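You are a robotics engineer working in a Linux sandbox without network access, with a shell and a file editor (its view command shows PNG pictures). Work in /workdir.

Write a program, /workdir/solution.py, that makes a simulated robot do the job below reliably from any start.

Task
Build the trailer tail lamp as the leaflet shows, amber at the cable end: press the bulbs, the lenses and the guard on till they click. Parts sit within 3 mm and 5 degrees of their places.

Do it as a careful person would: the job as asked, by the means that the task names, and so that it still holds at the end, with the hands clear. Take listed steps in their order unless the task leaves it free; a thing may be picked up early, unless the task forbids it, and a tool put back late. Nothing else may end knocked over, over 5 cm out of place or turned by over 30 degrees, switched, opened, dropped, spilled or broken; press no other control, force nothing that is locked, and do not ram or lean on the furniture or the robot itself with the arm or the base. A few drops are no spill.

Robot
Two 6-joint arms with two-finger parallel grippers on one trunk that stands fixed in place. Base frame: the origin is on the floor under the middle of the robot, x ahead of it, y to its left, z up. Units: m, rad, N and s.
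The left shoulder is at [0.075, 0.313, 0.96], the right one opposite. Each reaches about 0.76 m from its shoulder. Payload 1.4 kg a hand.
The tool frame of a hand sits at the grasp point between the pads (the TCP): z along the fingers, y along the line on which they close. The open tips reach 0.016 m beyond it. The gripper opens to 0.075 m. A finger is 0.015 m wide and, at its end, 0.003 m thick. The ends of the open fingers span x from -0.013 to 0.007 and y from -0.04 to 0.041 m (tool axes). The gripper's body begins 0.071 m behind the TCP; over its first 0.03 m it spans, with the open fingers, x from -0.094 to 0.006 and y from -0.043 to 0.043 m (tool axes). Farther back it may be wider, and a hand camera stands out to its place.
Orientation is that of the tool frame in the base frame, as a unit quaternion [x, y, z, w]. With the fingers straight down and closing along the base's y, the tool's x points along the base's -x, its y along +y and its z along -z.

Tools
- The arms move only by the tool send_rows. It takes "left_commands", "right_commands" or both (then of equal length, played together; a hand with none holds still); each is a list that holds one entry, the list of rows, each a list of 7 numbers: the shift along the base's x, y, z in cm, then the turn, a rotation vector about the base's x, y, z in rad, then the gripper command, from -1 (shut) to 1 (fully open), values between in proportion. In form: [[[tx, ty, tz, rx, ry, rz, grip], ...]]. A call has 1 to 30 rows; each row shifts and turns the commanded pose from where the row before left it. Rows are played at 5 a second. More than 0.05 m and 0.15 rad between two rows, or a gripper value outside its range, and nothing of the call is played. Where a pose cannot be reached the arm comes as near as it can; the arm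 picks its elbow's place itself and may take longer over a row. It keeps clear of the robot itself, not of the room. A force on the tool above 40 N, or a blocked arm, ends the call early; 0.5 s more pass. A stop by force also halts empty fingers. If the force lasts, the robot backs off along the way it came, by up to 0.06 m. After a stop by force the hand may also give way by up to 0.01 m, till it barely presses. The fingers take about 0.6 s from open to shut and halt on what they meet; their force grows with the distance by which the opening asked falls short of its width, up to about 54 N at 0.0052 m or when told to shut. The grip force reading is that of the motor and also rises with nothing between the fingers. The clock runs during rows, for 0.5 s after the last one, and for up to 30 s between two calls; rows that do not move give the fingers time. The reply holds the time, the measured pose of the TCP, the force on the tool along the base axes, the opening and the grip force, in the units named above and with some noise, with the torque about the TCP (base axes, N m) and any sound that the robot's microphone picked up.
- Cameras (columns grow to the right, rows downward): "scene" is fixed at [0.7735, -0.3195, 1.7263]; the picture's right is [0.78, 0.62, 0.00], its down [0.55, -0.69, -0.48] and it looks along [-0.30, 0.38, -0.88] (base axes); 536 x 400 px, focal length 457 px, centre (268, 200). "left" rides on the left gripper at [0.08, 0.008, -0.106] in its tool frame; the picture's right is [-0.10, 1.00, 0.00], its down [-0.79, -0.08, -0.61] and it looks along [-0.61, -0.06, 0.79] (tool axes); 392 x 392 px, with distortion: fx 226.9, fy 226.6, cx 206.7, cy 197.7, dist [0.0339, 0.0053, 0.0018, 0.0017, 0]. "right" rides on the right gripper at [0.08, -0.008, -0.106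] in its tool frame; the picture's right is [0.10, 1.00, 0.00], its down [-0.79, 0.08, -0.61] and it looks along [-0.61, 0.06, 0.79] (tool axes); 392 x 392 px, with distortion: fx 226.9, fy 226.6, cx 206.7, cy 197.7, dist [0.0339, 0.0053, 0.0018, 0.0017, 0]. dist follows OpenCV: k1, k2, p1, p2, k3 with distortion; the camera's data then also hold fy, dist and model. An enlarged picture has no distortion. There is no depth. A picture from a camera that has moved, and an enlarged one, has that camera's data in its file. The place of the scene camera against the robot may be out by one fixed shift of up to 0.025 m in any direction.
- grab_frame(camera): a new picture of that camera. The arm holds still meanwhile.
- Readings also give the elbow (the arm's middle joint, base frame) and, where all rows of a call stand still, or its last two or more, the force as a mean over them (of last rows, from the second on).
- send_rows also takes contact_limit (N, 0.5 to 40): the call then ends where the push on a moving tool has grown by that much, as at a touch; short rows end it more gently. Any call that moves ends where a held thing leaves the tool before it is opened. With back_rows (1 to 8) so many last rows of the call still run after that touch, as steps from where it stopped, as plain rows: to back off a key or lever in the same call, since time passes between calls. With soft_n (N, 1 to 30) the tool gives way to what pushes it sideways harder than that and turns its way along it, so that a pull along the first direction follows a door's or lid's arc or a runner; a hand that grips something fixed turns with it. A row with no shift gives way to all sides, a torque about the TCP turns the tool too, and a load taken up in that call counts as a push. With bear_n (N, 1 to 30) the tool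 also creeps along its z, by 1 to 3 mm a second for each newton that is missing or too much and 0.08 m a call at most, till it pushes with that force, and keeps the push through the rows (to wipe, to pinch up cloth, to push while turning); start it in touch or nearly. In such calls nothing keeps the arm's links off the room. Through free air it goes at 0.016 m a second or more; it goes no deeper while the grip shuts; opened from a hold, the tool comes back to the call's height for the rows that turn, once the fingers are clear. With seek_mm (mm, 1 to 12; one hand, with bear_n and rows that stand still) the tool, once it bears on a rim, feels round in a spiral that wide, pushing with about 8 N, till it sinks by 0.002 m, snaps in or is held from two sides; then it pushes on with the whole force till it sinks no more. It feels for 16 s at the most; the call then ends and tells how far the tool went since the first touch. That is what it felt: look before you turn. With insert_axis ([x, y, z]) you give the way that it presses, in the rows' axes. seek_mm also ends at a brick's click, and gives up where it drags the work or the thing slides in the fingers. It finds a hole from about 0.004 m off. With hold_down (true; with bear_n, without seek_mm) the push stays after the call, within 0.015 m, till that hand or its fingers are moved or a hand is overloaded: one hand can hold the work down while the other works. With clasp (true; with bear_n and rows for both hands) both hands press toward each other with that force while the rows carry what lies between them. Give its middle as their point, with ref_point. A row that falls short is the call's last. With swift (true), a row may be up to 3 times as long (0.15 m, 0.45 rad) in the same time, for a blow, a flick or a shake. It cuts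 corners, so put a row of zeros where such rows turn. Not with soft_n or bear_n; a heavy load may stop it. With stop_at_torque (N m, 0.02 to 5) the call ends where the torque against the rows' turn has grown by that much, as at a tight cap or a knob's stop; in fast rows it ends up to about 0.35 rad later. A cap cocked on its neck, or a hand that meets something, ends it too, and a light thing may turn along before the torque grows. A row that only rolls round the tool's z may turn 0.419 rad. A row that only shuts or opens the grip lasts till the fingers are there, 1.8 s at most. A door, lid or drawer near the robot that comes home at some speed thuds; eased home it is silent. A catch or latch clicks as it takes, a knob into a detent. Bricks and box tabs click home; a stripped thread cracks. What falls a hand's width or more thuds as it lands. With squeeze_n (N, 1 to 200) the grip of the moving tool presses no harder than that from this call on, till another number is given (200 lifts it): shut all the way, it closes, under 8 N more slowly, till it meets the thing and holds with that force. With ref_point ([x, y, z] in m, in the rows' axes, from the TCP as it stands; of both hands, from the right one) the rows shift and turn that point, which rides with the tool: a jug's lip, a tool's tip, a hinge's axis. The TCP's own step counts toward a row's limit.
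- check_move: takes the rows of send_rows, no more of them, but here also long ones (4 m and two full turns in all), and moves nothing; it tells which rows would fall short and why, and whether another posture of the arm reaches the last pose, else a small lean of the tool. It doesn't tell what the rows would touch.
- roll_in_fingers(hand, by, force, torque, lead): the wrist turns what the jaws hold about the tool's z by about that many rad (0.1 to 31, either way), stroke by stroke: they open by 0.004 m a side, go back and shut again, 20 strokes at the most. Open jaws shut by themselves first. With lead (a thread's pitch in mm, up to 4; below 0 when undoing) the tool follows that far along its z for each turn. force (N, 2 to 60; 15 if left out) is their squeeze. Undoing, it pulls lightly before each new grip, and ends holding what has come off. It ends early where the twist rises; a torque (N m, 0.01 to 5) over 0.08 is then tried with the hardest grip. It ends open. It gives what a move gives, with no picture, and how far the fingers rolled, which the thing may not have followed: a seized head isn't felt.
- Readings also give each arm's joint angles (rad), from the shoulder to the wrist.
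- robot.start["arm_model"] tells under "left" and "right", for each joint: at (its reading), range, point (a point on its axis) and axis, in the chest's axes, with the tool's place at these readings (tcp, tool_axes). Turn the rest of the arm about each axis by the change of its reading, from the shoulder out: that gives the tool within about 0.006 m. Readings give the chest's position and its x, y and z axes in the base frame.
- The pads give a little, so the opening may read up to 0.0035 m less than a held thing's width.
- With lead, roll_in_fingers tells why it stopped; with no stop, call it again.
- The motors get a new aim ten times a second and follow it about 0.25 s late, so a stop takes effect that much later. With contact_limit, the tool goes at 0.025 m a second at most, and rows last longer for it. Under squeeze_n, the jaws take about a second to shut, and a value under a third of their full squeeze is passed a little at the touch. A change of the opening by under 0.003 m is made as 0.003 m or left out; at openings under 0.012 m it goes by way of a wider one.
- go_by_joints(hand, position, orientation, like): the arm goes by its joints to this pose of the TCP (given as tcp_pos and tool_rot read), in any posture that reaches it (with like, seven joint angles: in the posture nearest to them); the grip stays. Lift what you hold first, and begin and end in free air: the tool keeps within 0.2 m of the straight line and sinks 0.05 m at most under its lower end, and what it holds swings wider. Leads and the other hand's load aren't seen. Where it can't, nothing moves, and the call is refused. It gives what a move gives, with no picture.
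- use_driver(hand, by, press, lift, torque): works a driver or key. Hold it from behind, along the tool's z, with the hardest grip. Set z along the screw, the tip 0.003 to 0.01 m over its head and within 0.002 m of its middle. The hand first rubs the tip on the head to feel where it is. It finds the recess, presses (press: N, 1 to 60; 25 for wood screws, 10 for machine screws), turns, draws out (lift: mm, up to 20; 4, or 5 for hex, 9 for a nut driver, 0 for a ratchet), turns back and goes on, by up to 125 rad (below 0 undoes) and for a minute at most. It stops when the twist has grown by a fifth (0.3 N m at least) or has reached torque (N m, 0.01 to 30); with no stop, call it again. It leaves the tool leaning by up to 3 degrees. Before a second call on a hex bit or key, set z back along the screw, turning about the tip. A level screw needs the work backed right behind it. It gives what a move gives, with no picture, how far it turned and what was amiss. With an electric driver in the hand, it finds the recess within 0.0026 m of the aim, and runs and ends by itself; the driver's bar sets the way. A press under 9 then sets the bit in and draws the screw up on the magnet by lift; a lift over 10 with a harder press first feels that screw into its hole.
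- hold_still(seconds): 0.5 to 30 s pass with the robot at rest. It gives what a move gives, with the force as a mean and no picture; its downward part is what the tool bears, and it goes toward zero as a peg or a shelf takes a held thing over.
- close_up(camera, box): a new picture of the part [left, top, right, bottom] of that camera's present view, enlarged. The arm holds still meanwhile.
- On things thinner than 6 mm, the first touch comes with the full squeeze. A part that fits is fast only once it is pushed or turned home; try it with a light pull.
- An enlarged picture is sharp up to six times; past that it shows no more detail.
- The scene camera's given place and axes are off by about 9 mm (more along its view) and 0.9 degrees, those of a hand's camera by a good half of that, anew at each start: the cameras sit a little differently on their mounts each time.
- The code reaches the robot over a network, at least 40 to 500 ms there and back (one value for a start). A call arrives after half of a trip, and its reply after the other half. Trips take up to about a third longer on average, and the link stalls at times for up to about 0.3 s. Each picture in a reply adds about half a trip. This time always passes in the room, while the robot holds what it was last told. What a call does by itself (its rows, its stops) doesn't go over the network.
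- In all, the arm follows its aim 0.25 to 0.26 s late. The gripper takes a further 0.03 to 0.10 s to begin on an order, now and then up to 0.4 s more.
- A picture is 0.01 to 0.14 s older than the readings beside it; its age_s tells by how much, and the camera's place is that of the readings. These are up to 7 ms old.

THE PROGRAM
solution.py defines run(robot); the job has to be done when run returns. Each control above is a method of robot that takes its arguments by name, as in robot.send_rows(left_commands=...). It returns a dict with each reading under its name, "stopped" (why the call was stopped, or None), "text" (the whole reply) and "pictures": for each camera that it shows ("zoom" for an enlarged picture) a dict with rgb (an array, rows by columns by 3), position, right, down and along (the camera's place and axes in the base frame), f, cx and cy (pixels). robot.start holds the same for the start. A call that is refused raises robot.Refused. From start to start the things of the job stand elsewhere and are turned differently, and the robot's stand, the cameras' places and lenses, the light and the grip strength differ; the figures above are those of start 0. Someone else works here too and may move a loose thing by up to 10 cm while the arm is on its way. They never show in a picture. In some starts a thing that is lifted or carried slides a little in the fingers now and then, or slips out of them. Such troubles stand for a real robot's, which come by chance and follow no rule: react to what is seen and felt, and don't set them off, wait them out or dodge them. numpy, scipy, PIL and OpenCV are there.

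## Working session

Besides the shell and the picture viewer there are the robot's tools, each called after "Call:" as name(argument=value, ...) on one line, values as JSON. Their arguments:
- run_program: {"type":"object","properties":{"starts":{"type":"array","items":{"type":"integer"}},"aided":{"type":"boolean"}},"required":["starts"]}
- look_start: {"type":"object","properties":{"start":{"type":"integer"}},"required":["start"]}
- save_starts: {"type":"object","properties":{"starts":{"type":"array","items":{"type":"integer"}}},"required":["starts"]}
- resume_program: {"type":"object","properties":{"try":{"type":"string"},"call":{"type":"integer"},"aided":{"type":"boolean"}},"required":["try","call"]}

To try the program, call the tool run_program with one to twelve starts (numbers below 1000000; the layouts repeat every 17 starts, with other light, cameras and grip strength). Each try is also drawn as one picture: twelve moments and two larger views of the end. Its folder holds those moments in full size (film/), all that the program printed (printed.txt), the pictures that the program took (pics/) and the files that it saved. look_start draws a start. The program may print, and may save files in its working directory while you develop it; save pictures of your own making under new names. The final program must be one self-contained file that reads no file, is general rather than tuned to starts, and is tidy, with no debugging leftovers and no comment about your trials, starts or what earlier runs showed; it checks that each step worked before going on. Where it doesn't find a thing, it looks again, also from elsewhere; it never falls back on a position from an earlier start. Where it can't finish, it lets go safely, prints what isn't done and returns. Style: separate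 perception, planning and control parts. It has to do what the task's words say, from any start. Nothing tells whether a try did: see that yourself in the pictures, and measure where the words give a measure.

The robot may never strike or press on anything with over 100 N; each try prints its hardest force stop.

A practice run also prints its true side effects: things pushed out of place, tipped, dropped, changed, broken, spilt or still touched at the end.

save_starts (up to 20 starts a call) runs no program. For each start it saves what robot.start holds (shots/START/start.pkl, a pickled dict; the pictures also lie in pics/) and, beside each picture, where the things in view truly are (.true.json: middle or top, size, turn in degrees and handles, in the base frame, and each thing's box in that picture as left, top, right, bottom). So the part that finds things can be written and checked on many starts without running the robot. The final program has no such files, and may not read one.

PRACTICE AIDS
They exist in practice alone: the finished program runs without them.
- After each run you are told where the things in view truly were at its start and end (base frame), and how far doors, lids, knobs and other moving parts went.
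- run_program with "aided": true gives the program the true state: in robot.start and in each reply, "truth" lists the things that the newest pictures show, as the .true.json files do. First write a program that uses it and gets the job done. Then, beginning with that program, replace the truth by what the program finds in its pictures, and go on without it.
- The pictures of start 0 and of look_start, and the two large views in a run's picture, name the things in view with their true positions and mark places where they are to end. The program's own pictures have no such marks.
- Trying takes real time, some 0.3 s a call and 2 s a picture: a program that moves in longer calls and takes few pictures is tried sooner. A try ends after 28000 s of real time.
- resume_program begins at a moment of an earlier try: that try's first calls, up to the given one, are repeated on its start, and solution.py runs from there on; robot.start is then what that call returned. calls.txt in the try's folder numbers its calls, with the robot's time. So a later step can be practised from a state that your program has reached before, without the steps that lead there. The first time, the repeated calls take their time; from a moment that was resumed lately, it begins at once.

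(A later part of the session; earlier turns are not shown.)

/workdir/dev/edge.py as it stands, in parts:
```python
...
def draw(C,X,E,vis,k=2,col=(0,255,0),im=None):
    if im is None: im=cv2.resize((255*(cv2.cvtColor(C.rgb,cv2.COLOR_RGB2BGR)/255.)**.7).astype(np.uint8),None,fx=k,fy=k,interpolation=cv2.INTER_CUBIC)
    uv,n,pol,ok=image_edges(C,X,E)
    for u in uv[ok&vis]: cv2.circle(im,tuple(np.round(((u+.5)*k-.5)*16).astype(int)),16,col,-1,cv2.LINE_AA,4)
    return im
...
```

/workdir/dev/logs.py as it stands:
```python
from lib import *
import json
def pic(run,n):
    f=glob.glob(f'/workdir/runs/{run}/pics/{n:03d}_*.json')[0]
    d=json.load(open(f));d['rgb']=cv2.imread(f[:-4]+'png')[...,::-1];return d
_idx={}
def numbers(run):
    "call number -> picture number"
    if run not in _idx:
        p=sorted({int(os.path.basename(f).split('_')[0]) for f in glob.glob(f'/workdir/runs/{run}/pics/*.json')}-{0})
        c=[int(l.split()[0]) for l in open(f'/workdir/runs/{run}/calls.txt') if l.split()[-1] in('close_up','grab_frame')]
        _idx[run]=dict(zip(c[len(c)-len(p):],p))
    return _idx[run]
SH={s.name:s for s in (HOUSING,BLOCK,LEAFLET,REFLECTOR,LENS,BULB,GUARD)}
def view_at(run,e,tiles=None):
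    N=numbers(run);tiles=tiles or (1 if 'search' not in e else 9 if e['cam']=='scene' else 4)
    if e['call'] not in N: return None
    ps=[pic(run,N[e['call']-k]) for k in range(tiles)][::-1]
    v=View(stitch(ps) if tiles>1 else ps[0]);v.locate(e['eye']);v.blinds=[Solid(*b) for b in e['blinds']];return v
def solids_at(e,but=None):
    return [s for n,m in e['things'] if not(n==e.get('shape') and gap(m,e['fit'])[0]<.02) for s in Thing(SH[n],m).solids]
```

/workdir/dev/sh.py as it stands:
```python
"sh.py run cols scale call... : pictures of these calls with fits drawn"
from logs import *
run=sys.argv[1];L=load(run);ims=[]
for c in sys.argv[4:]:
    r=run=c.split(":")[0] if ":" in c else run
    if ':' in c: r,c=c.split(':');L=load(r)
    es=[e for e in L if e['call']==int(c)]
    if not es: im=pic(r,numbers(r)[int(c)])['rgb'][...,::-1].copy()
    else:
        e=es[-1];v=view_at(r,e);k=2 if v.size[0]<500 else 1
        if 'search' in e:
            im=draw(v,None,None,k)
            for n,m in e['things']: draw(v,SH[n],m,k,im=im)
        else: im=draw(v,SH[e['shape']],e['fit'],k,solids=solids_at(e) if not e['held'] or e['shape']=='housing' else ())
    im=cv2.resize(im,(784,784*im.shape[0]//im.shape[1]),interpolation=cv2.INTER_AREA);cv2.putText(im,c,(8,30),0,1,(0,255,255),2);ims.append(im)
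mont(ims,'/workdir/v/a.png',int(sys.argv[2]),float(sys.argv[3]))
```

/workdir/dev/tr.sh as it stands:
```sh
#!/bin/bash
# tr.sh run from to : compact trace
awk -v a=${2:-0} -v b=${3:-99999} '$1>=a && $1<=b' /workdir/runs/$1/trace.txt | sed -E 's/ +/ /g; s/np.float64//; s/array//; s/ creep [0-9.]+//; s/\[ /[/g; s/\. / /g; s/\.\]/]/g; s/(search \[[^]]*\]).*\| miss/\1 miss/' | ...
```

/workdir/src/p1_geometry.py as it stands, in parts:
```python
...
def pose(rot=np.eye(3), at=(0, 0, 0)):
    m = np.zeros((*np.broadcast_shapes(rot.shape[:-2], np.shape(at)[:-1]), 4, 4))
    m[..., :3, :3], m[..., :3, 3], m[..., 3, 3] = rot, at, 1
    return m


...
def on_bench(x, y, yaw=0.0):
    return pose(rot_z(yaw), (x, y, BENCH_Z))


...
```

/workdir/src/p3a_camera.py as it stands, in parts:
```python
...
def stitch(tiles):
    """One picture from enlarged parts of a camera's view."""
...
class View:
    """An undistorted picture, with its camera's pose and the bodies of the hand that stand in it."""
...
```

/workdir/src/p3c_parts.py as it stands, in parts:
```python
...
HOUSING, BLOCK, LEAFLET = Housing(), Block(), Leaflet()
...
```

```bash
cd /workdir && ls runs/038_start64 && n=$(grep "=== FIT bulb clear 0.102" runs/038_start64/trace.txt | awk '{print $1}') && W=150 dev/tr.sh 038_start64 $n $((n+105)) | grep -v "scene guard 0.[789]" | awk '!(/fit bulb/ && $1==p) {print} {p=(/fit bulb/)?$1:-1}'
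```

```text
calls.txt
ck
film
film.png
log.pkl
pics
printed.txt
solution.py
trace.txt
 452 === FIT bulb clear 0.102 t=1023
 452 FETCH right cost 1.3 tilt 47 az 36 at [404 -326 752] w 24
 456 fit bulb sup 0.76 q 0.75 [2 2.5 -0.2] [-1 2 27]
 460 miss 2.2/3.8 2.0/-1.3 0.6/-0.1 |
 460 fit bulb sup 0.83 q 0.82 [0 0.4 0 ] [2 -3 -3]
 463 miss v 1.1/0.1 1.1/0.1
 463 shut 22.8
 465 fit bulb sup 0.84 q 0.83 [-0.5 0.3 1 ] [8 -17 -16]
 465 in hand [2 -0.8 -0.2 -18.4 18.8 -9.7]
 465 PUT right cost 0.4 tilt -31 az -111 at [491 -271 794] w 24
 469 fit housing sup 0.76 q 0.73 [2 0.9 0.6] [-5 4 3]
 470 fit bulb sup 0.81 q 0.72 [0.4 0 1.3] [35 15 -3]
 470 in hand [2 -0.8 -0.2 -18.4 18.8 -9.7]
 474 miss 1.5/3.1 2.3/-1.4 0.5/1.1 |
 474 fit bulb sup 0.76 q 0.80 [0.4 -0.1 -0.1] [19 -2 0]
 474 in hand [2 -0.8 -0.2 -18.4 18.8 -9.7]
 477 miss v 0.5/1.4 0.5/-0.5 0.5/-0.5
 477 fit bulb sup 0.98 q 0.93 [0.3 -0.1 0.6] [31 3 -3]
 477 in hand [2 -0.8 -0.2 -18.4 18.8 -9.7]
 480 miss 0.5/-0.5 0.5/-0.5 0.5/-0.5
 480 PRESS right cost 0.1 tilt 8 az -51 at [493 -270 786] w 0
 483 fit housing sup 0.85 q 0.53 [0.4 -0.3 -0.3] [-3 1 0]
 484 shut 0.0
 494 miss 2.4/5.9 1.1/-0.3 0.9/0.4 1.3/-0.5 0.8/-0.1 |
 494 push 0.8,0.4,-6.9(-3,1,2) 1.0,0.6,-11.0(1,0,4) 0.7,1.0,-14.3(1,2,5) 1.3,1.7,-14.2(0,2,-2)
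 495 PRESS right cost 0.1 tilt 8 az -46 at [494 -271 786] w 0
 498 fit housing sup 0.85 q 0.56 [-1.6 -0.5 0.2] [-3 4 -8]
 499 shut 0.0
 509 miss 2.9/11.6 1.4/-1.4 0.9/0.3 0.8/0.3 0.5/0.5 |
 509 push 1.3,0.3,-5.4(0,0,3) 0.4,2.2,-11.1(-2,0,3) 0.4,1.6,-13.8(-1,1,4) 0.9,2.2,-13.1(3,0,-1)
 510 !!! TAKE BACK
 510 FETCH None
 510 CLEAR None
 510 !!! LOST bulb [491.2 -271.4 786 ]
 510 !!! SETBACK no bulb for this place can be taken
 515 search [461 -245 760] miss ['bulbclear'] cpu 18
 520 search [462 -322 760] miss ['bulbclear'] cpu 17
 525 search [578 -156 760] miss ['bulbclear'] cpu 16
 531 search [483 -338 760] miss ['bulbclear'] cpu 17
 542 search [495 -169 760] miss ['bulbclear'] cpu 16
 548 search [500 -254 760] miss ['bulbclear'] cpu 15
 553 search [501 -254 760] miss ['bulbclear'] cpu 15
```

```bash
cd /workdir && grep -E "!!!|===" runs/038_start79/trace.txt | sed -n 5,16p
```

```text
 212 === FIT bulb amber -0.102 t=484
 258 !!! SETBACK the bulb did not go into its seat
 268 !!! SETBACK the bulb did not go into its seat
 280 !!! SETBACK the bulb did not go into its seat
 314 === FIT bulb clear -0.034 t=711
 355 === FIT bulb clear 0.034 t=802
 402 === FIT bulb clear 0.102 t=902
 492 !!! TAKE BACK
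 492 !!! LOST bulb [ 381.7 -401.2  786. ]
 492 !!! SETBACK no bulb for this place can be taken
 574 !!! SETBACK no bulb for this place can be taken
 673 !!! SETBACK no bulb for this place can be taken
```

```bash
cd /workdir && W=150 dev/tr.sh 038_start79 402 492 | grep -v "scene guard 0.[789]" | awk '!(/fit bulb/ && $1==p) {print} {p=(/fit bulb/)?$1:-1}' | tail -32; cd dev; python3 sh.py 038_start64 3 0.62 465 469 470 474 477 483
```

```text
 433 miss 1.0/2.0 |
 433 fit bulb sup 0.97 q 0.90 [-0.2 0.2 -1.1] [-2 -1 -0]
 437 miss v 1.5/2.8 1.5/0.8 1.5/0.8
 437 shut 22.8
 439 fit bulb sup 0.92 q 0.88 [0.1 -0.1 0.5] [-4 -0 -11]
 439 in hand [1.1 0.1 0.1 6.6 -5.4 -8.4]
 439 PUT right cost 0.0 tilt 50 az -54 at [381 -401 794] w 24
 443 fit housing sup 0.69 q 0.18 [-2.3 0.6 2.1] [19 3 4]
 444 fit bulb sup 0.92 q 0.84 [-0.3 0.3 -1.8] [-16 -2 0]
 444 in hand [-0.7 0.1 -0.7 2.3 8.8 -2.8]
 446 miss 0.6/-0.3 |
 446 fit bulb sup 0.91 q 0.83 [-0.1 0 -0 ] [-4 0 0]
 446 in hand [-0.7 0.1 -0.7 2.3 8.8 -2.8]
 451 miss v 1.1/2.2 1.4/2.1(-3,2,8N) 2.6/2.3(-3,2,9N) 6.0/2.3(-3,2,10N)
 451 fit bulb sup 0.59 q 0.58 [0.1 -0.3 0.3] [10 13 0]
 451 in hand [0 0 0 0 0 0]
 454 miss 0.6/2.9(-3,2,10N) 5.8/2.8 5.8/2.8
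 454 PRESS right cost 0.1 tilt 8 az -84 at [379 -400 786] w 0
 457 fit housing sup 0.83 q 0.48 [2.7 -0.8 -0.2] [2 -3 -2]
 458 shut 0.0
 478 miss 2.9/3.3 1.2/0.2 0.7/0.4 |
 478 push 1.2,-0.5,-0.7(2,-1,6) 0.9,-0.8,-1.1(1,1,9) 0.7,-0.4,-1.5(-1,-0,11) 0.5,-0.1,-1.7(0,-1,13) 0.3,0.4,-2.0(-1,0,16) 0.2,-0.1,-2.3(0,0,18) -0.4,-
 479 PRESS right cost 0.1 tilt 8 az -84 at [382 -401 786] w 0
 482 fit housing sup 0.82 q 0.48 [-0 -0.1 -0.2] [-0 -2 -0]
 483 shut 0.0
 491 miss 3.0/8.5 1.5/1.8 1.0/-0.3 0.2/1.0 |
 491 push -3.9,0.9,-6.0(-0,0,4) -4.6,0.4,-12.1(0,0,3) -4.4,1.2,-11.9(0,-0,-1)
 492 !!! TAKE BACK
 492 FETCH None
 492 CLEAR None
 492 !!! LOST bulb [381.7 -401.2 786 ]
 492 !!! SETBACK no bulb for this place can be taken
```

View /workdir/v/a.png

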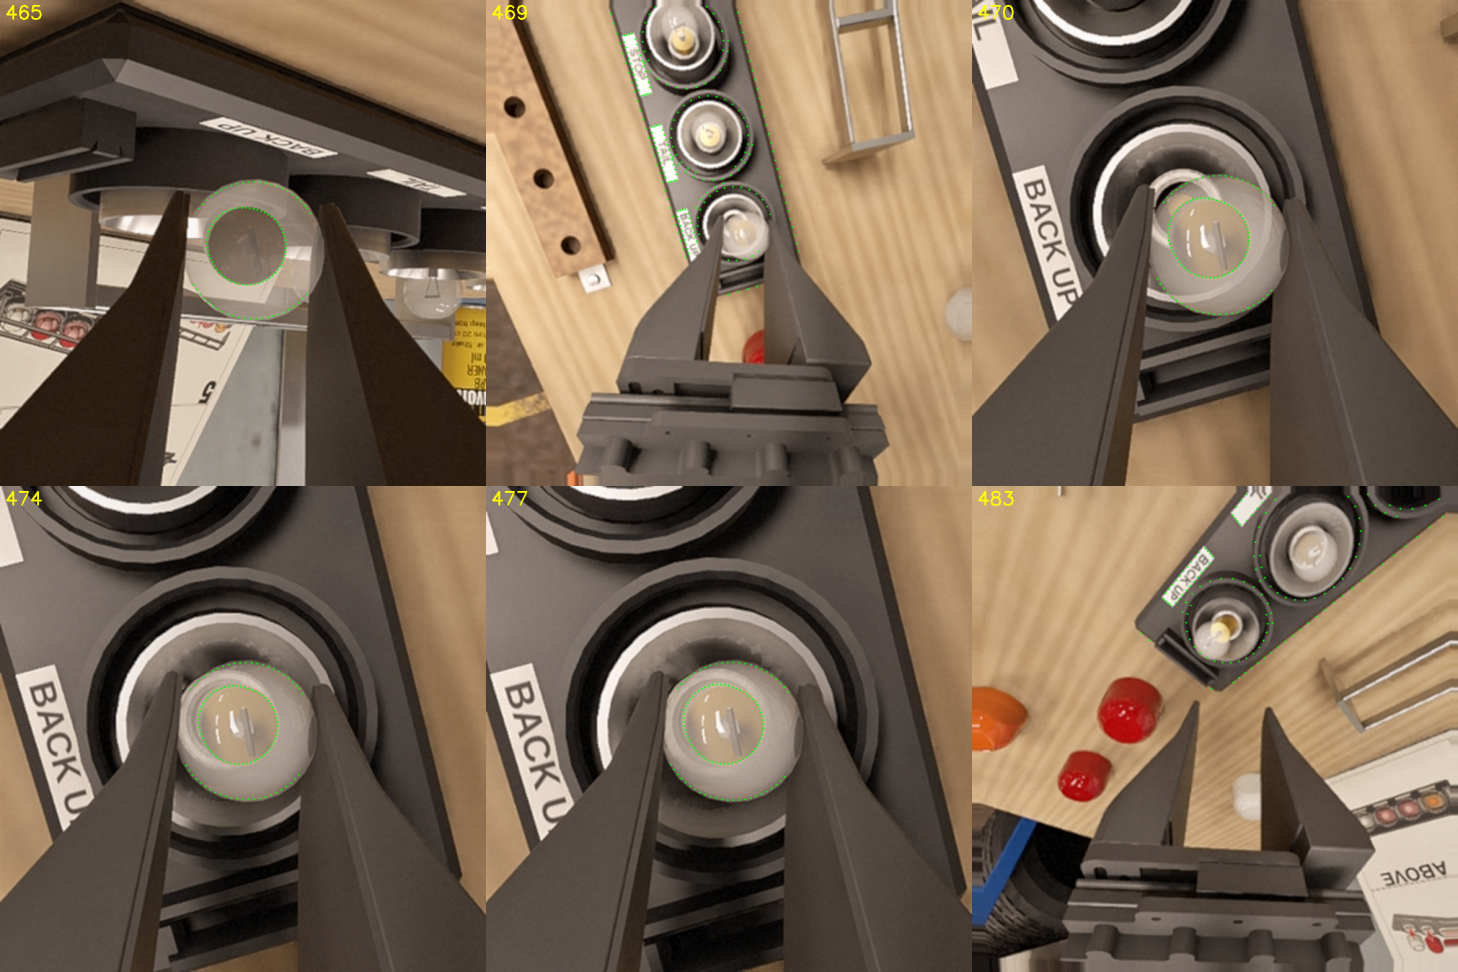

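```bash
cd /workdir && n=$(grep "=== FIT guard" runs/038_start66/trace.txt | awk '{print $1}') && W=150 dev/tr.sh 038_start66 $n $((n+125)) | grep -v "scene guard 0.[789]" | head -100
```

```text
 703 === FIT guard 0.0 t=1575
 703 FETCH left cost 0.1 tilt 30 az 41 at [531 147 740] w 6
 708 fit guard sup 0.88 q 0.85 [-0.3 -0.6 1.5] [-2 -7 -2]
 711 miss 0.3/6.9 0.5/-1.0 |
 711 fit guard sup 0.63 q 0.68 [-0.7 -0.4 1.3] [-3 -5 -4]
 714 miss v 1.0/-0.7 1.0/-0.7
 714 shut 5.4
 716 fit guard sup 0.60 q 0.67 [-0.1 -0.3 0.2] [3 -1 0]
 716 fit guard sup 0.59 q 0.66 [-0.2 -0.4 0.3] [3 -1 1]
 716 in hand [0.9 0.2 0.8 -0.7 -2 2.1]
 716 PUT left cost 0.0 tilt 29 az 53 at [386 112 761] w 6
 718 fit housing sup 0.74 q 0.23 [0.8 0.4 1 ] [-4 -2 1]
 719 fit guard sup 0.49 q 0.65 [-0.6 -0.9 -5.8] [-27 20 -20]
 719 fit guard sup 0.51 q 0.66 [-1.2 -1.9 -6.4] [-28 15 -3]
 719 in hand [0.9 0.2 0.8 -0.7 -2 2.1]
 722 miss 2.9/6.7 0.8/0.2 |
 722 fit guard sup 0.41 q 0.61 [-0.8 -0.9 -5.3] [-36 28 6]
 722 fit guard sup 0.55 q 0.67 [-0.5 -1.2 -6.8] [-26 15 -3]
 722 in hand [0.9 0.2 0.8 -0.7 -2 2.1]
 726 miss v 0.8/4.3 1.2/3.8 1.2/3.7(1,-1,6N) 1.2/3.7(1,-1,6N)
 726 !!! SETBACK the guard did not go into its seat
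 726 PUT left cost 0.1 tilt 29 az -126 at [387 112 761] w 6
 729 fit housing sup 0.75 q 0.61 [-0.9 -0.1 -0.1] [1 -9 4]
 730 fit guard sup 0.35 q 0.33 [0.2 0 -0.5] [-11 9 -5]
 730 fit guard sup 0.61 q 0.69 [-0.4 -0.2 -12.2] [51 -35 -4]
 730 in hand [0 0 0 0 0 0]
 730 PUT left cost 0.2 tilt 33 az -126 at [386 112 761] w 6
 732 fit housing sup 0.82 q 0.54 [-0.4 0.2 0.3] [1 -11 0]
 733 fit guard sup 0.46 q 0.62 [0.4 0.7 -0.6] [20 -15 -10]
 733 fit guard sup 0.46 q 0.61 [0.7 1.1 -0.4] [22 -17 -8]
 733 in hand [0 0 0 0 0 0]
 738 miss 1.6/1.1 1.3/0.8 1.6/0.5 0.4/-0.3 |
 738 fit guard sup 0.59 q 0.68 [0.1 0.4 -0.8] [27 -11 -12]
 738 fit guard sup 0.59 q 0.68 [0.3 0.6 -0.8] [29 -13 -11]
 738 in hand [0 0 0 0 0 0]
 741 miss v 1.5/7.3 6.6/5.5 6.6/5.5
 741 !!! SETBACK the guard did not go into its seat
 741 PUT left cost 1.1 tilt 33 az 53 at [385 112 761] w 6
 742 TEXT ['heard: thud', 'stopped in row 30 (left hand): the held thing left the tool; the commanded pose is now the measured one']
 742 !!! SETBACK the left arm was stopped: stopped in row 30 (left hand): the held thing left the tool; the commanded pose is now the measured one
 742 !!! LOST guard [311.2 177.4 905.6]
 748 search [303 243 760] miss ['guard'] cpu 1
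 754 search [268 42 760] miss ['guard'] cpu 1
 759 search [258 358 760] miss ['guard'] cpu 2
 765 search [541 127 760] miss ['guard'] cpu 1
 776 search [385 112 760] miss ['guard'] cpu 3
 781 search [564 499 760] miss ['guard'] cpu 1
 787 search [205 477 760] miss ['guard'] cpu 1
 792 search [722 400 760] miss ['guard'] cpu 1
 797 search [726 402 760] miss ['guard'] cpu 2
 803 search [225 -51 760] miss ['guard'] cpu 1
 811 search [452 -77 760] miss ['guard'] cpu 1
 819 search [423 646 760] miss ['guard'] cpu 1
 824 search [763 398 760] miss ['guard'] cpu 1
```

```bash
cd /workdir/dev; python3 sh.py 038_start66 4 0.55 711 716 719 722 730 733 738 776
```

```text
(no output)
```

View /workdir/v/a.png

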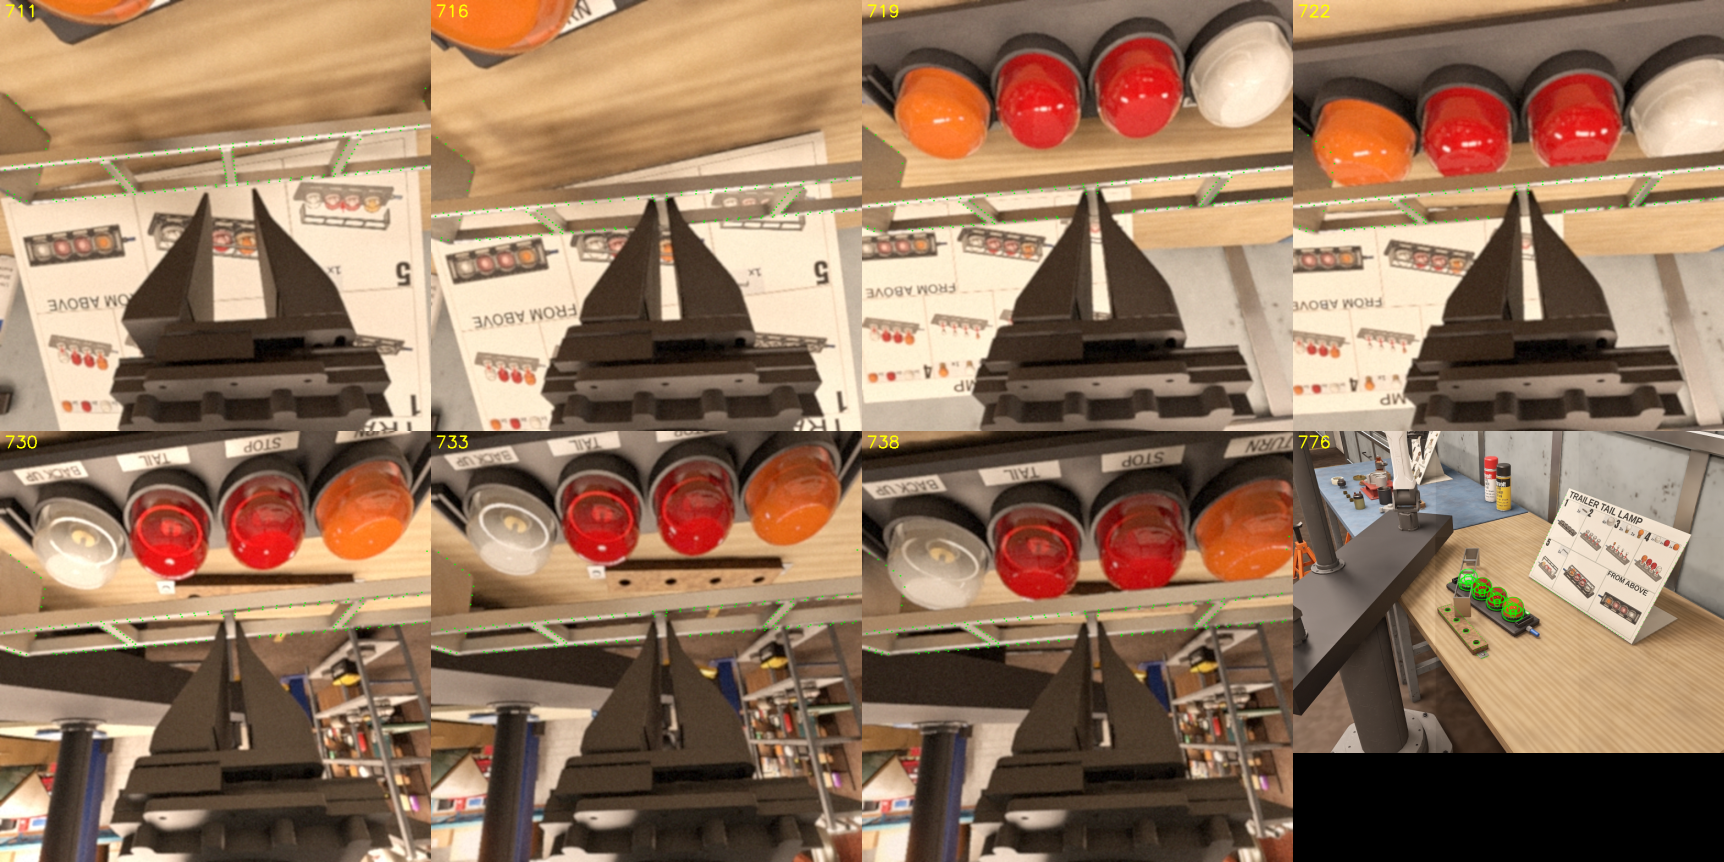

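```bash
cd /workdir && n=$(grep "=== FIT lens red 0.034" runs/038_start70/trace.txt | awk '{print $1}') && W=130 dev/tr.sh 038_start70 $n $((n+75)) | grep -v "scene guard 0.[789]" | awk '!(/fit lens/ && $1==p) {print} {p=(/fit lens/)?$1:-1}' | grep -v "FETCH None\|shut"| head -64
```

```text
 541 === FIT lens red 0.034 t=1226
 541 DRAG ('right cost 0.3 tilt 0 az 123 at [774 -170 740] w 0', ([-59 , -10.7, 0 ]))
 548 fit lens sup 0.78 q 0.84 [-0.3 -3.2 -2.9] [0 3 21]
 550 miss 1.0/-0.7(-8,-1,4N) |
 550 fit lens sup 0.81 q 0.87 [0.5 1.6 -3.2] [1 8 -18]
 553 fit lens sup 0.77 q 0.85 [8.7 4 -5 ] [-0 14 -35]
 554 !!! SETBACK the lens does not follow the fingers
 554 DRAG ('right cost 0.3 tilt 0 az -79 at [773 -170 740] w 0', ([-59 , -10.8, 0 ]))
 559 fit lens sup 0.73 q 0.82 [0.8 -6.1 -3.6] [-8 0 -17]
 559 DRAG ('right cost 0.3 tilt 0 az -80 at [774 -176 740] w 0', ([-59.1, -10.3, 0 ]))
 563 fit lens sup 0.78 q 0.84 [0 0 -3.3] [-8 1 -8]
 565 miss 2.0/-2.2(-10,-1,3N) |
 565 fit lens sup 0.83 q 0.88 [0.9 0.1 -4 ] [4 7 52]
 568 fit lens sup 0.78 q 0.85 [9.5 2.8 -5.6] [-4 10 1]
 569 !!! SETBACK the lens does not follow the fingers
 569 DRAG ('right cost 0.9 tilt 0 az 99 at [775 -175 740] w 0', ([-59.1, -10.4, 0 ]))
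 574 fit lens sup 0.78 q 0.84 [-0.8 2.9 -2.1] [-2 -3 22]
 576 miss 2.1/-2.1(-9,-3,4N) |
 576 fit lens sup 0.82 q 0.87 [0.6 0.8 -2.1] [0 2 8]
 579 fit lens sup 0.77 q 0.84 [6.5 3 -3.7] [5 13 -18]
 580 !!! SETBACK the lens does not follow the fingers
 580 DRAG ('right cost 1.0 tilt 0 az -102 at [771 -170 740] w 0', ([-59 , -10.8, 0 ]))
 585 fit lens sup 0.84 q 0.89 [1.9 -6.7 -3.3] [-7 2 23]
 585 DRAG ('right cost 1.0 tilt 0 az -103 at [773 -177 740] w 0', ([-59.1, -10.2, 0 ]))
 589 fit lens sup 0.80 q 0.87 [-0.3 0.8 -2.9] [-7 4 9]
 592 miss 3.4/-5.5(-9,-2,2N) 0.9/0.4(-7,-1,2N) |
 592 fit lens sup 0.72 q 0.83 [1.2 -0.1 -3.4] [5 6 20]
 595 fit lens sup 0.78 q 0.84 [7 4.3 -5.1] [11 9 20]
 596 !!! SETBACK the lens does not follow the fingers
 596 DRAG ('right cost 1.2 tilt 0 az 134 at [771 -173 740] w 0', ([-59.1, -10.5, 0 ]))
 601 fit lens sup 0.85 q 0.88 [-0.2 -0.1 -2.1] [-3 6 20]
 603 miss 0.7/0.6(-9,-1,3N) |
 603 fit lens sup 0.73 q 0.83 [0.9 2.5 -2.1] [1 3 16]
 606 fit lens sup 0.74 q 0.83 [8.3 1 -4.8] [1 15 38]
 607 !!! SETBACK the lens does not follow the fingers
 607 DRAG ('right cost 1.4 tilt 0 az -68 at [770 -172 740] w 0', ([-59 , -10.7, 0 ]))
 612 fit lens sup 0.79 q 0.85 [1.6 -1.1 -1.2] [-7 2 81]
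 614 miss 0.8/-1.8(-10,-1,4N) |
 614 fit lens sup 0.75 q 0.82 [4 5.2 0.5] [-4 -6 -13]
 614 DRAG ('right cost 1.9 tilt 0 az -79 at [776 -168 740] w 0', ([-59 , -10.9, 0 ]))
```

```bash
cd /workdir && n=$(grep "=== FIT reflector  0.102" runs/038_start75/trace.txt | awk '{print $1}') && W=170 dev/tr.sh 038_start75 $n 999 | grep -v "scene guard 0.[789]" | awk '!(/fit refl/ && $1==p) {print} {p=(/fit refl/)?$1:-1}' | grep -v "miss \['reflector" | head -50; grep -m3 "search" runs/038_start75/trace.txt | cut -c1-330; grep model runs/038_start75/trace.txt
```

```text
 851 fit reflector sup 0.96 q 0.86 [0.2 -0.3 0.9] [2 4 -20]
 851 inspect True
 851 === FIT reflector 0.102 t=2536
 851 FETCH None
 851 CLEAR ('guard', 'right cost 0.0 tilt 10 az -10 at [558 -296 740] w 6')
 855 fit guard sup 0.33 q 0.42 [-20.9 -17.1 -7.1] [4 2 51]
 855 !!! LOST guard [557.9 -295.6 740 ]
 861 search [547 -286 760] miss [] cpu 1
 861 FETCH right cost 1.0 tilt 21 az 35 at [589 -165 740] w 46
 864 !!! SETBACK the reflector is hidden from this side
 864 FETCH right cost 2.2 tilt 21 az 35 at [589 -165 740] w 46
 867 !!! SETBACK the reflector is hidden from this side
 867 FETCH right cost 3.4 tilt 21 az 35 at [589 -165 740] w 46
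 870 !!! SETBACK the reflector is hidden from this side
 870 FETCH right cost 4.6 tilt 21 az 35 at [589 -165 740] w 46
 873 !!! SETBACK the reflector is hidden from this side
 873 FETCH right cost 5.8 tilt 11 az 10 at [589 -165 740] w 46
 876 !!! SETBACK the reflector is hidden from this side
 876 FETCH right cost 6.1 tilt 31 az 35 at [589 -165 740] w 46
 879 !!! SETBACK the reflector is hidden from this side
 879 FETCH right cost 6.9 tilt 21 az 35 at [589 -165 740] w 46
 882 !!! SETBACK the reflector is hidden from this side
 882 FETCH right cost 7.3 tilt 11 az 10 at [589 -165 740] w 46
 885 !!! SETBACK the reflector is hidden from this side
 885 FETCH right cost 8.2 tilt 31 az 35 at [589 -165 740] w 46
 888 !!! SETBACK the reflector is hidden from this side
 888 FETCH right cost 8.6 tilt 11 az 10 at [589 -165 740] w 46
 891 !!! SETBACK the reflector is hidden from this side
 893 END t=2633 cpu=363
  13   search [ 417. -260.  760.] lea0.96(704,-267) gua0.83(557,-295) lenr0.89(532,-584) lena0.90(318,-518) lenr0.88(625,-614) lenc0.84(636,-501) ref0.72(522,26) ref0.75(674,-6) ref0.67(617,-79) ref0.52(222,-306) blo0.84(301,-262) bula0.79(302,-285) bulc0.80(337,-176) bulc0.81(302,-229) bulc0.88(336,-382) | miss [] cpu 17
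  79   search [533.  34. 760.] lea0.96(704,-267) gua0.83(557,-295) lenr0.89(532,-584) lena0.90(318,-518) lenr0.88(625,-614) lenc0.84(636,-501) ref0.75(674,-6) ref0.67(617,-79) blo0.84(301,-262) bula0.79(302,-285) bulc0.80(337,-176) bulc0.81(302,-229) bulc0.88(336,-382) ref0.70(492,-64) ref0.80(647,-94) | miss [] cpu 5
  91   search [497. -73. 760.] lea0.96(704,-267) gua0.83(557,-295) lenr0.89(532,-584) lena0.90(318,-518) lenr0.88(625,-614) lenc0.84(636,-501) blo0.84(301,-262) bula0.79(302,-285) bulc0.80(337,-176) bulc0.81(302,-229) bulc0.88(336,-382) ref0.80(647,-94) ref0.88(491,7) ref0.86(586,-97) ref0.87(645,-23) | miss [] cpu 7
  41   model 10 10 [ 0. -9.  5. 10. 19.  9.  6. -0.  8. 13.  2.  0.  2.  4. 10.  0. -4. -5.  4. -0.  0.]
  69   model 11 11 [  0.  13.  10.  30.  -9. -46.  -2.  -1.   0.  18. -66.   7.  11. -13.   4.   7.   4.  -2.  -2.   2.  -1.]
```

```bash
cd /workdir && W=150 dev/tr.sh 038_start75 0 851 | grep -v "scene guard 0.[789]" | grep -E "===|!!!|FETCH|CALIB|find_h|model|PUT|LAY|CLEAR|inspect|fit housing" | awk '$1<70 || !/fit housing/' | head -90
```

```text
 13 find_housing ('1.10', ([417.3, -259.7, 747.9]), (-90.1)) cpu 3
 13 CALIBRATE right
 19 find_housing ('0.87', ([388.6, -345.8, 734.6]), (-89.9)) cpu 2
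 21 fit housing sup 0.70 q 0.69 [-0.1 -2 3.4] [-4 -2 1]
 23 fit housing sup 0.68 q 0.64 [0.6 0.9 0.4] [-1 -1 -1]
 25 fit housing sup 0.67 q 0.68 [-2.9 -3.7 2 ] [-12 1 -4]
 27 fit housing sup 0.54 q 0.51 [-2.1 -1 0.3] [-1 -3 0]
 29 fit housing sup 0.59 q 0.60 [2.1 0.4 2.4] [1 -7 2]
 31 fit housing sup 0.50 q 0.47 [-1.2 1.6 1.9] [8 4 2]
 34 fit housing sup 0.82 q 0.82 [-0.3 -1.9 3.7] [5 -12 3]
 36 fit housing sup 0.70 q 0.67 [1.4 -1 0.7] [-11 -14 -1]
 38 fit housing sup 0.72 q 0.71 [0.3 0.5 0.3] [6 -7 0]
 41 fit housing sup 0.67 q 0.62 [0.7 0.7 0.2] [7 -4 5]
 41 model 10 10 [0 -9 5 10 19 9 6 -0 8 13 2 0 2 4 10 0 -4 -5 4 -0 0]
 41 CALIBRATE left
 49 find_housing ('0.88', ([377.1, -296.3, 745 ]), (-92.1)) cpu 2
 51 fit housing sup 0.91 q 0.88 [-0.7 -1 -0.3] [-0 5 -3]
 53 fit housing sup 0.90 q 0.84 [3.1 -1.5 1.3] [0 1 3]
 55 fit housing sup 0.90 q 0.85 [0.5 -1.2 -0.4] [-4 -5 -4]
 57 fit housing sup 0.88 q 0.83 [1.1 -1.1 0.2] [-4 -4 -0]
 59 fit housing sup 0.93 q 0.87 [-0.7 0.6 0.4] [-1 -2 -1]
 61 fit housing sup 0.81 q 0.75 [-0 -0.6 1.2] [-3 -6 -1]
 63 fit housing sup 0.81 q 0.72 [-0.8 -0.4 -1.1] [1 -7 -3]
 65 fit housing sup 0.79 q 0.73 [0.1 -0.7 -0.1] [-2 -4 -2]
 67 fit housing sup 0.93 q 0.87 [0.3 0.6 1 ] [3 -1 0]
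 69 fit housing sup 0.84 q 0.75 [0.3 -1.3 -1.1] [-1 -2 -0]
 69 model 11 11 [0 13 10 30 -9 -46 -2 -1 0 18 -66 7 11 -13 4 7 4 -2 -2 2 -1]
 69 === FIT reflector -0.102 t=192
 69 FETCH left cost 0.1 tilt 31 az -67 at [522 26 740] w 46
 73 !!! LOST reflector [522.1 26.2 740 ]
 79 FETCH right cost 0.0 tilt 12 az -50 at [493 -64 740] w 46
 86 !!! LOST reflector [492.8 -64.2 740 ]
 91 FETCH right cost 0.0 tilt 22 az 86 at [492 8 740] w 46
 104 PUT right cost 0.0 tilt 22 az -79 at [388 -244 769] w 46
 120 inspect True
 120 === FIT reflector -0.034 t=317
 120 FETCH left cost 0.2 tilt 41 az -40 at [646 -24 740] w 46
 127 !!! LOST reflector [645.7 -23.6 740 ]
 132 FETCH left cost 0.2 tilt 42 az -38 at [587 -98 740] w 46
 136 !!! LOST reflector [587 -97.6 740 ]
 144 FETCH left cost 0.2 tilt 42 az -42 at [587 -99 740] w 46
 151 !!! LOST reflector [586.7 -98.7 740 ]
 159 FETCH left cost 0.2 tilt 41 az -41 at [587 -96 740] w 46
 166 !!! LOST reflector [586.7 -95.8 740 ]
 174 FETCH left cost 0.2 tilt 42 az -6 at [645 -25 740] w 46
 181 !!! LOST reflector [645.1 -24.6 740 ]
 194 FETCH left cost 0.2 tilt 41 az -41 at [646 -22 740] w 46
 201 !!! LOST reflector [646.3 -21.5 740 ]
 214 FETCH left cost 0.2 tilt 42 az -9 at [648 -25 740] w 46
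 221 !!! LOST reflector [648.1 -24.9 740 ]
 229 FETCH left cost 0.2 tilt 41 az -41 at [645 -22 740] w 46
 236 !!! LOST reflector [645.4 -22.1 740 ]
 241 FETCH left cost 0.2 tilt 42 az -38 at [589 -98 740] w 46
 245 !!! LOST reflector [588.8 -97.5 740 ]
 253 FETCH left cost 0.2 tilt 41 az -33 at [586 -98 740] w 46
 260 !!! LOST reflector [586.2 -97.6 740 ]
 268 FETCH left cost 0.2 tilt 41 az -46 at [587 -96 740] w 46
 275 !!! LOST reflector [586.9 -95.6 740 ]
 283 FETCH left cost 0.2 tilt 41 az -43 at [645 -24 740] w 46
 290 !!! LOST reflector [644.9 -23.6 740 ]
 303 FETCH left cost 0.2 tilt 41 az -41 at [646 -22 740] w 46
 310 !!! LOST reflector [646 -21.5 740 ]
 323 FETCH left cost 0.2 tilt 42 az -23 at [649 -25 740] w 46
 330 !!! LOST reflector [649.1 -25 740 ]
 338 FETCH left cost 0.2 tilt 41 az -42 at [588 -97 740] w 46
 345 !!! LOST reflector [588.4 -97.4 740 ]
 350 FETCH left cost 0.3 tilt 50 az -27 at [648 -95 740] w 46
 359 !!! SETBACK the fingers missed the reflector
 359 FETCH right cost 0.3 tilt 50 az -24 at [645 -92 740] w 46
 366 !!! LOST reflector [645.1 -91.9 740 ]
 372 FETCH left cost 0.2 tilt 41 az -37 at [586 -98 740] w 46
 379 !!! LOST reflector [586.2 -97.9 740 ]
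 387 FETCH left cost 0.2 tilt 41 az -66 at [587 -96 740] w 46
 394 !!! LOST reflector [586.9 -95.5 740 ]
 402 FETCH left cost 0.2 tilt 41 az -65 at [588 -97 740] w 46
 409 !!! LOST reflector [588.2 -97.4 740 ]
 417 FETCH left cost 0.2 tilt 41 az -42 at [645 -24 740] w 46
 424 !!! LOST reflector [645 -23.8 740 ]
 429 FETCH left cost 0.2 tilt 42 az -37 at [588 -97 740] w 46
 433 !!! LOST reflector [588.3 -97.3 740 ]
 441 FETCH left cost 0.2 tilt 41 az -66 at [588 -96 740] w 46
 448 !!! LOST reflector [587.8 -95.5 740 ]
 453 FETCH left cost 0.2 tilt 41 az -45 at [645 -22 740] w 46
 457 !!! LOST reflector [645.3 -22.4 740 ]
 465 FETCH left cost 0.2 tilt 42 az -8 at [646 -22 740] w 46
 472 !!! LOST reflector [646 -22.2 740 ]
 483 FETCH right cost 0.3 tilt 49 az -21 at [648 -91 740] w 46
 490 !!! LOST reflector [647.5 -90.9 740 ]
 496 FETCH left cost 0.2 tilt 41 az -33 at [586 -98 740] w 46
 503 !!! LOST reflector [586 -97.7 740 ]
```

```bash
cd /workdir/dev; sed -n 60,95p ../src/p3b_shapes.py; grep -n "def best_fit" -B2 -A32 ../src/p3a_camera.py; cat > t64.py <<'E'
from logs import *
run='038_start75';N=numbers(run)
v=View(stitch([pic(run,N[19-k]) for k in range(4)][::-1]))
im=draw(v,HOUSING,on_bench(.3886,-.3458,np.radians(-89.9))@pose(at=(0,0,-.0054)),1)
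cv2.imwrite('/workdir/v/a.png',im);print(im.shape)
E
python3 t64.py
```

```text
    feet = ((0, 0, 0),)     # the points that go first into its seat
    least_quality = 0.6     # of a fit that counts as a find

    @property
    def points(self):
        return np.concatenate([solid.points for solid in self.bulk])

    @property
    def bulk(self):
        """The room that a hand has to keep out of."""
        return self.solids

    def edge_doubt(self, points):
        """How far a glossy surface may move the edges at these points in or out."""
        return 0.0


class Housing(Shape):
    """Its origin is on the bench under the plate's middle; x runs away from the cable."""
    name, middle, size = "housing", (0, 0, 0.02), 0.2
    WELLS = (-0.102, -0.034, 0.034, 0.102)
    FLOOR, SOCKET_TOP, RIM = 0.020, 0.032, 0.034
    CABLE = [(x, 0, 0.011) for x in (-0.194, -0.19, -0.186)]
    map, contrast, least_quality = "grey", 0.03, 0.7
    yaws, rests = circle(72), (pose(), pose(rot_z(np.pi)))
    solids = ([Solid.box((-0.16, 0.16), (-0.047, 0.047), (0, 0.0195)),
               Solid.box((-0.2, -0.16), (-0.008, 0.008), (0, 0.018))]
              + [Solid.round([(0.0322, 0), (0.0322, 0.0335)], x) for x in WELLS]
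              + [Solid.box((s * 0.1384, s * 0.1536), (-0.027, 0.027), (0, 0.0315)) for s in (-1, 1)])
    plans = [Plan((0.19, 0.065), 0.024, 0.004,
                  [((-0.16, 0.16), (-0.047, 0.047), BLACK)]
                  + [((x - 0.022, x + 0.022), (-0.043, -0.034), PAPER) for x in WELLS]
                  + [((x - 0.009, x + 0.009), (-0.009, 0.009), METAL) for x in WELLS])]

    def outline(self, eye):
        labels = [oblong((x - 0.022, x + 0.022), (-0.043, -0.034), 0.0201, (10, 4), -1) for x in self.WELLS]
257-
258-
259:def best_fit(view, shape, starts, reach, spread, solids=(), finest=0.001, favour=0.0, jaws=None):
260-    """Slides a shape from each of several poses, and fits it from the two that do best. The middle one is ahead by favour.
261-
262-    jaws: the pose of the fingers, if they hold it. It cannot then be off towards either of them.
263-    """
264-    ways = np.array([jaws is None, 1.0])
265-    slid = [(*slide_outline(view, shape, m, reach * ways, solids), m, favour * (k == len(starts) // 2))
266-            for k, m in enumerate(starts)]
267-    fits = []
268-    for m, _, start, lead in sorted(slid, key=lambda each: -each[1] - 2 * each[3])[:2]:
269-        fit = fit_outline(view, shape, m, spread, (0.003, 0.002, 0.0015, 0.001, finest), solids, start, jaws)
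270-        if finest < 0.001:      # edges that run side by side may have been taken for one another
271-            m = slide_outline(view, shape, pose(start[:3, :3], fit.pose[:3, 3]), 0.003 * ways, solids, 0.0005)[0]
272-            second = fit_outline(view, shape, m, spread, (0.001, 0.001, finest, finest), solids, start, jaws)
273-            fit = second if second.support > fit.support + 0.05 else fit
274-        merit = slide_outline(view, shape, fit.pose, 0, solids)[1]
275-        outline = shape.outline(apply(inverse(fit.pose), view.eye))
276-        in_view = view.shows(apply(fit.pose, outline[:, :3]), solids).sum()
277-        fit.quality = (fit.support + merit) / 2 * min(1.0, in_view / min(0.6 * len(outline), 200))
278-        fits.append((fit.quality + lead, fit))
279-    return max(fits, key=lambda each: each[0])[1]
280-
281-
282-def match_plan(view, plan, centre, radius, yaws, count, solids=()):
283-    """The poses at which the picture, laid flat at the plan's height, looks most like the plan."""
284-    half = int(radius / plan.step) + plan.image.shape[1] // 2
285-    lens = np.array([[view.f, 0, view.centre[0]], [0, view.f, view.centre[1]], [0, 0, 1]])
286-    grid = np.array([[plan.step, 0, -half * plan.step], [0, plan.step, -half * plan.step], [0, 0, plan.height], [0, 0, 1]])
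287-    blur = 0.7 * plan.step * view.f / (1.4 * (view.eye[2] - BENCH_Z))
288-    blurred = cv2.GaussianBlur(view.maps["colour"], (0, 0), max(0.5, blur))
289-    peaks = []
290-    for yaw in yaws:
291-        frame = on_bench(*centre[:2], yaw)
(773, 773, 3)
```

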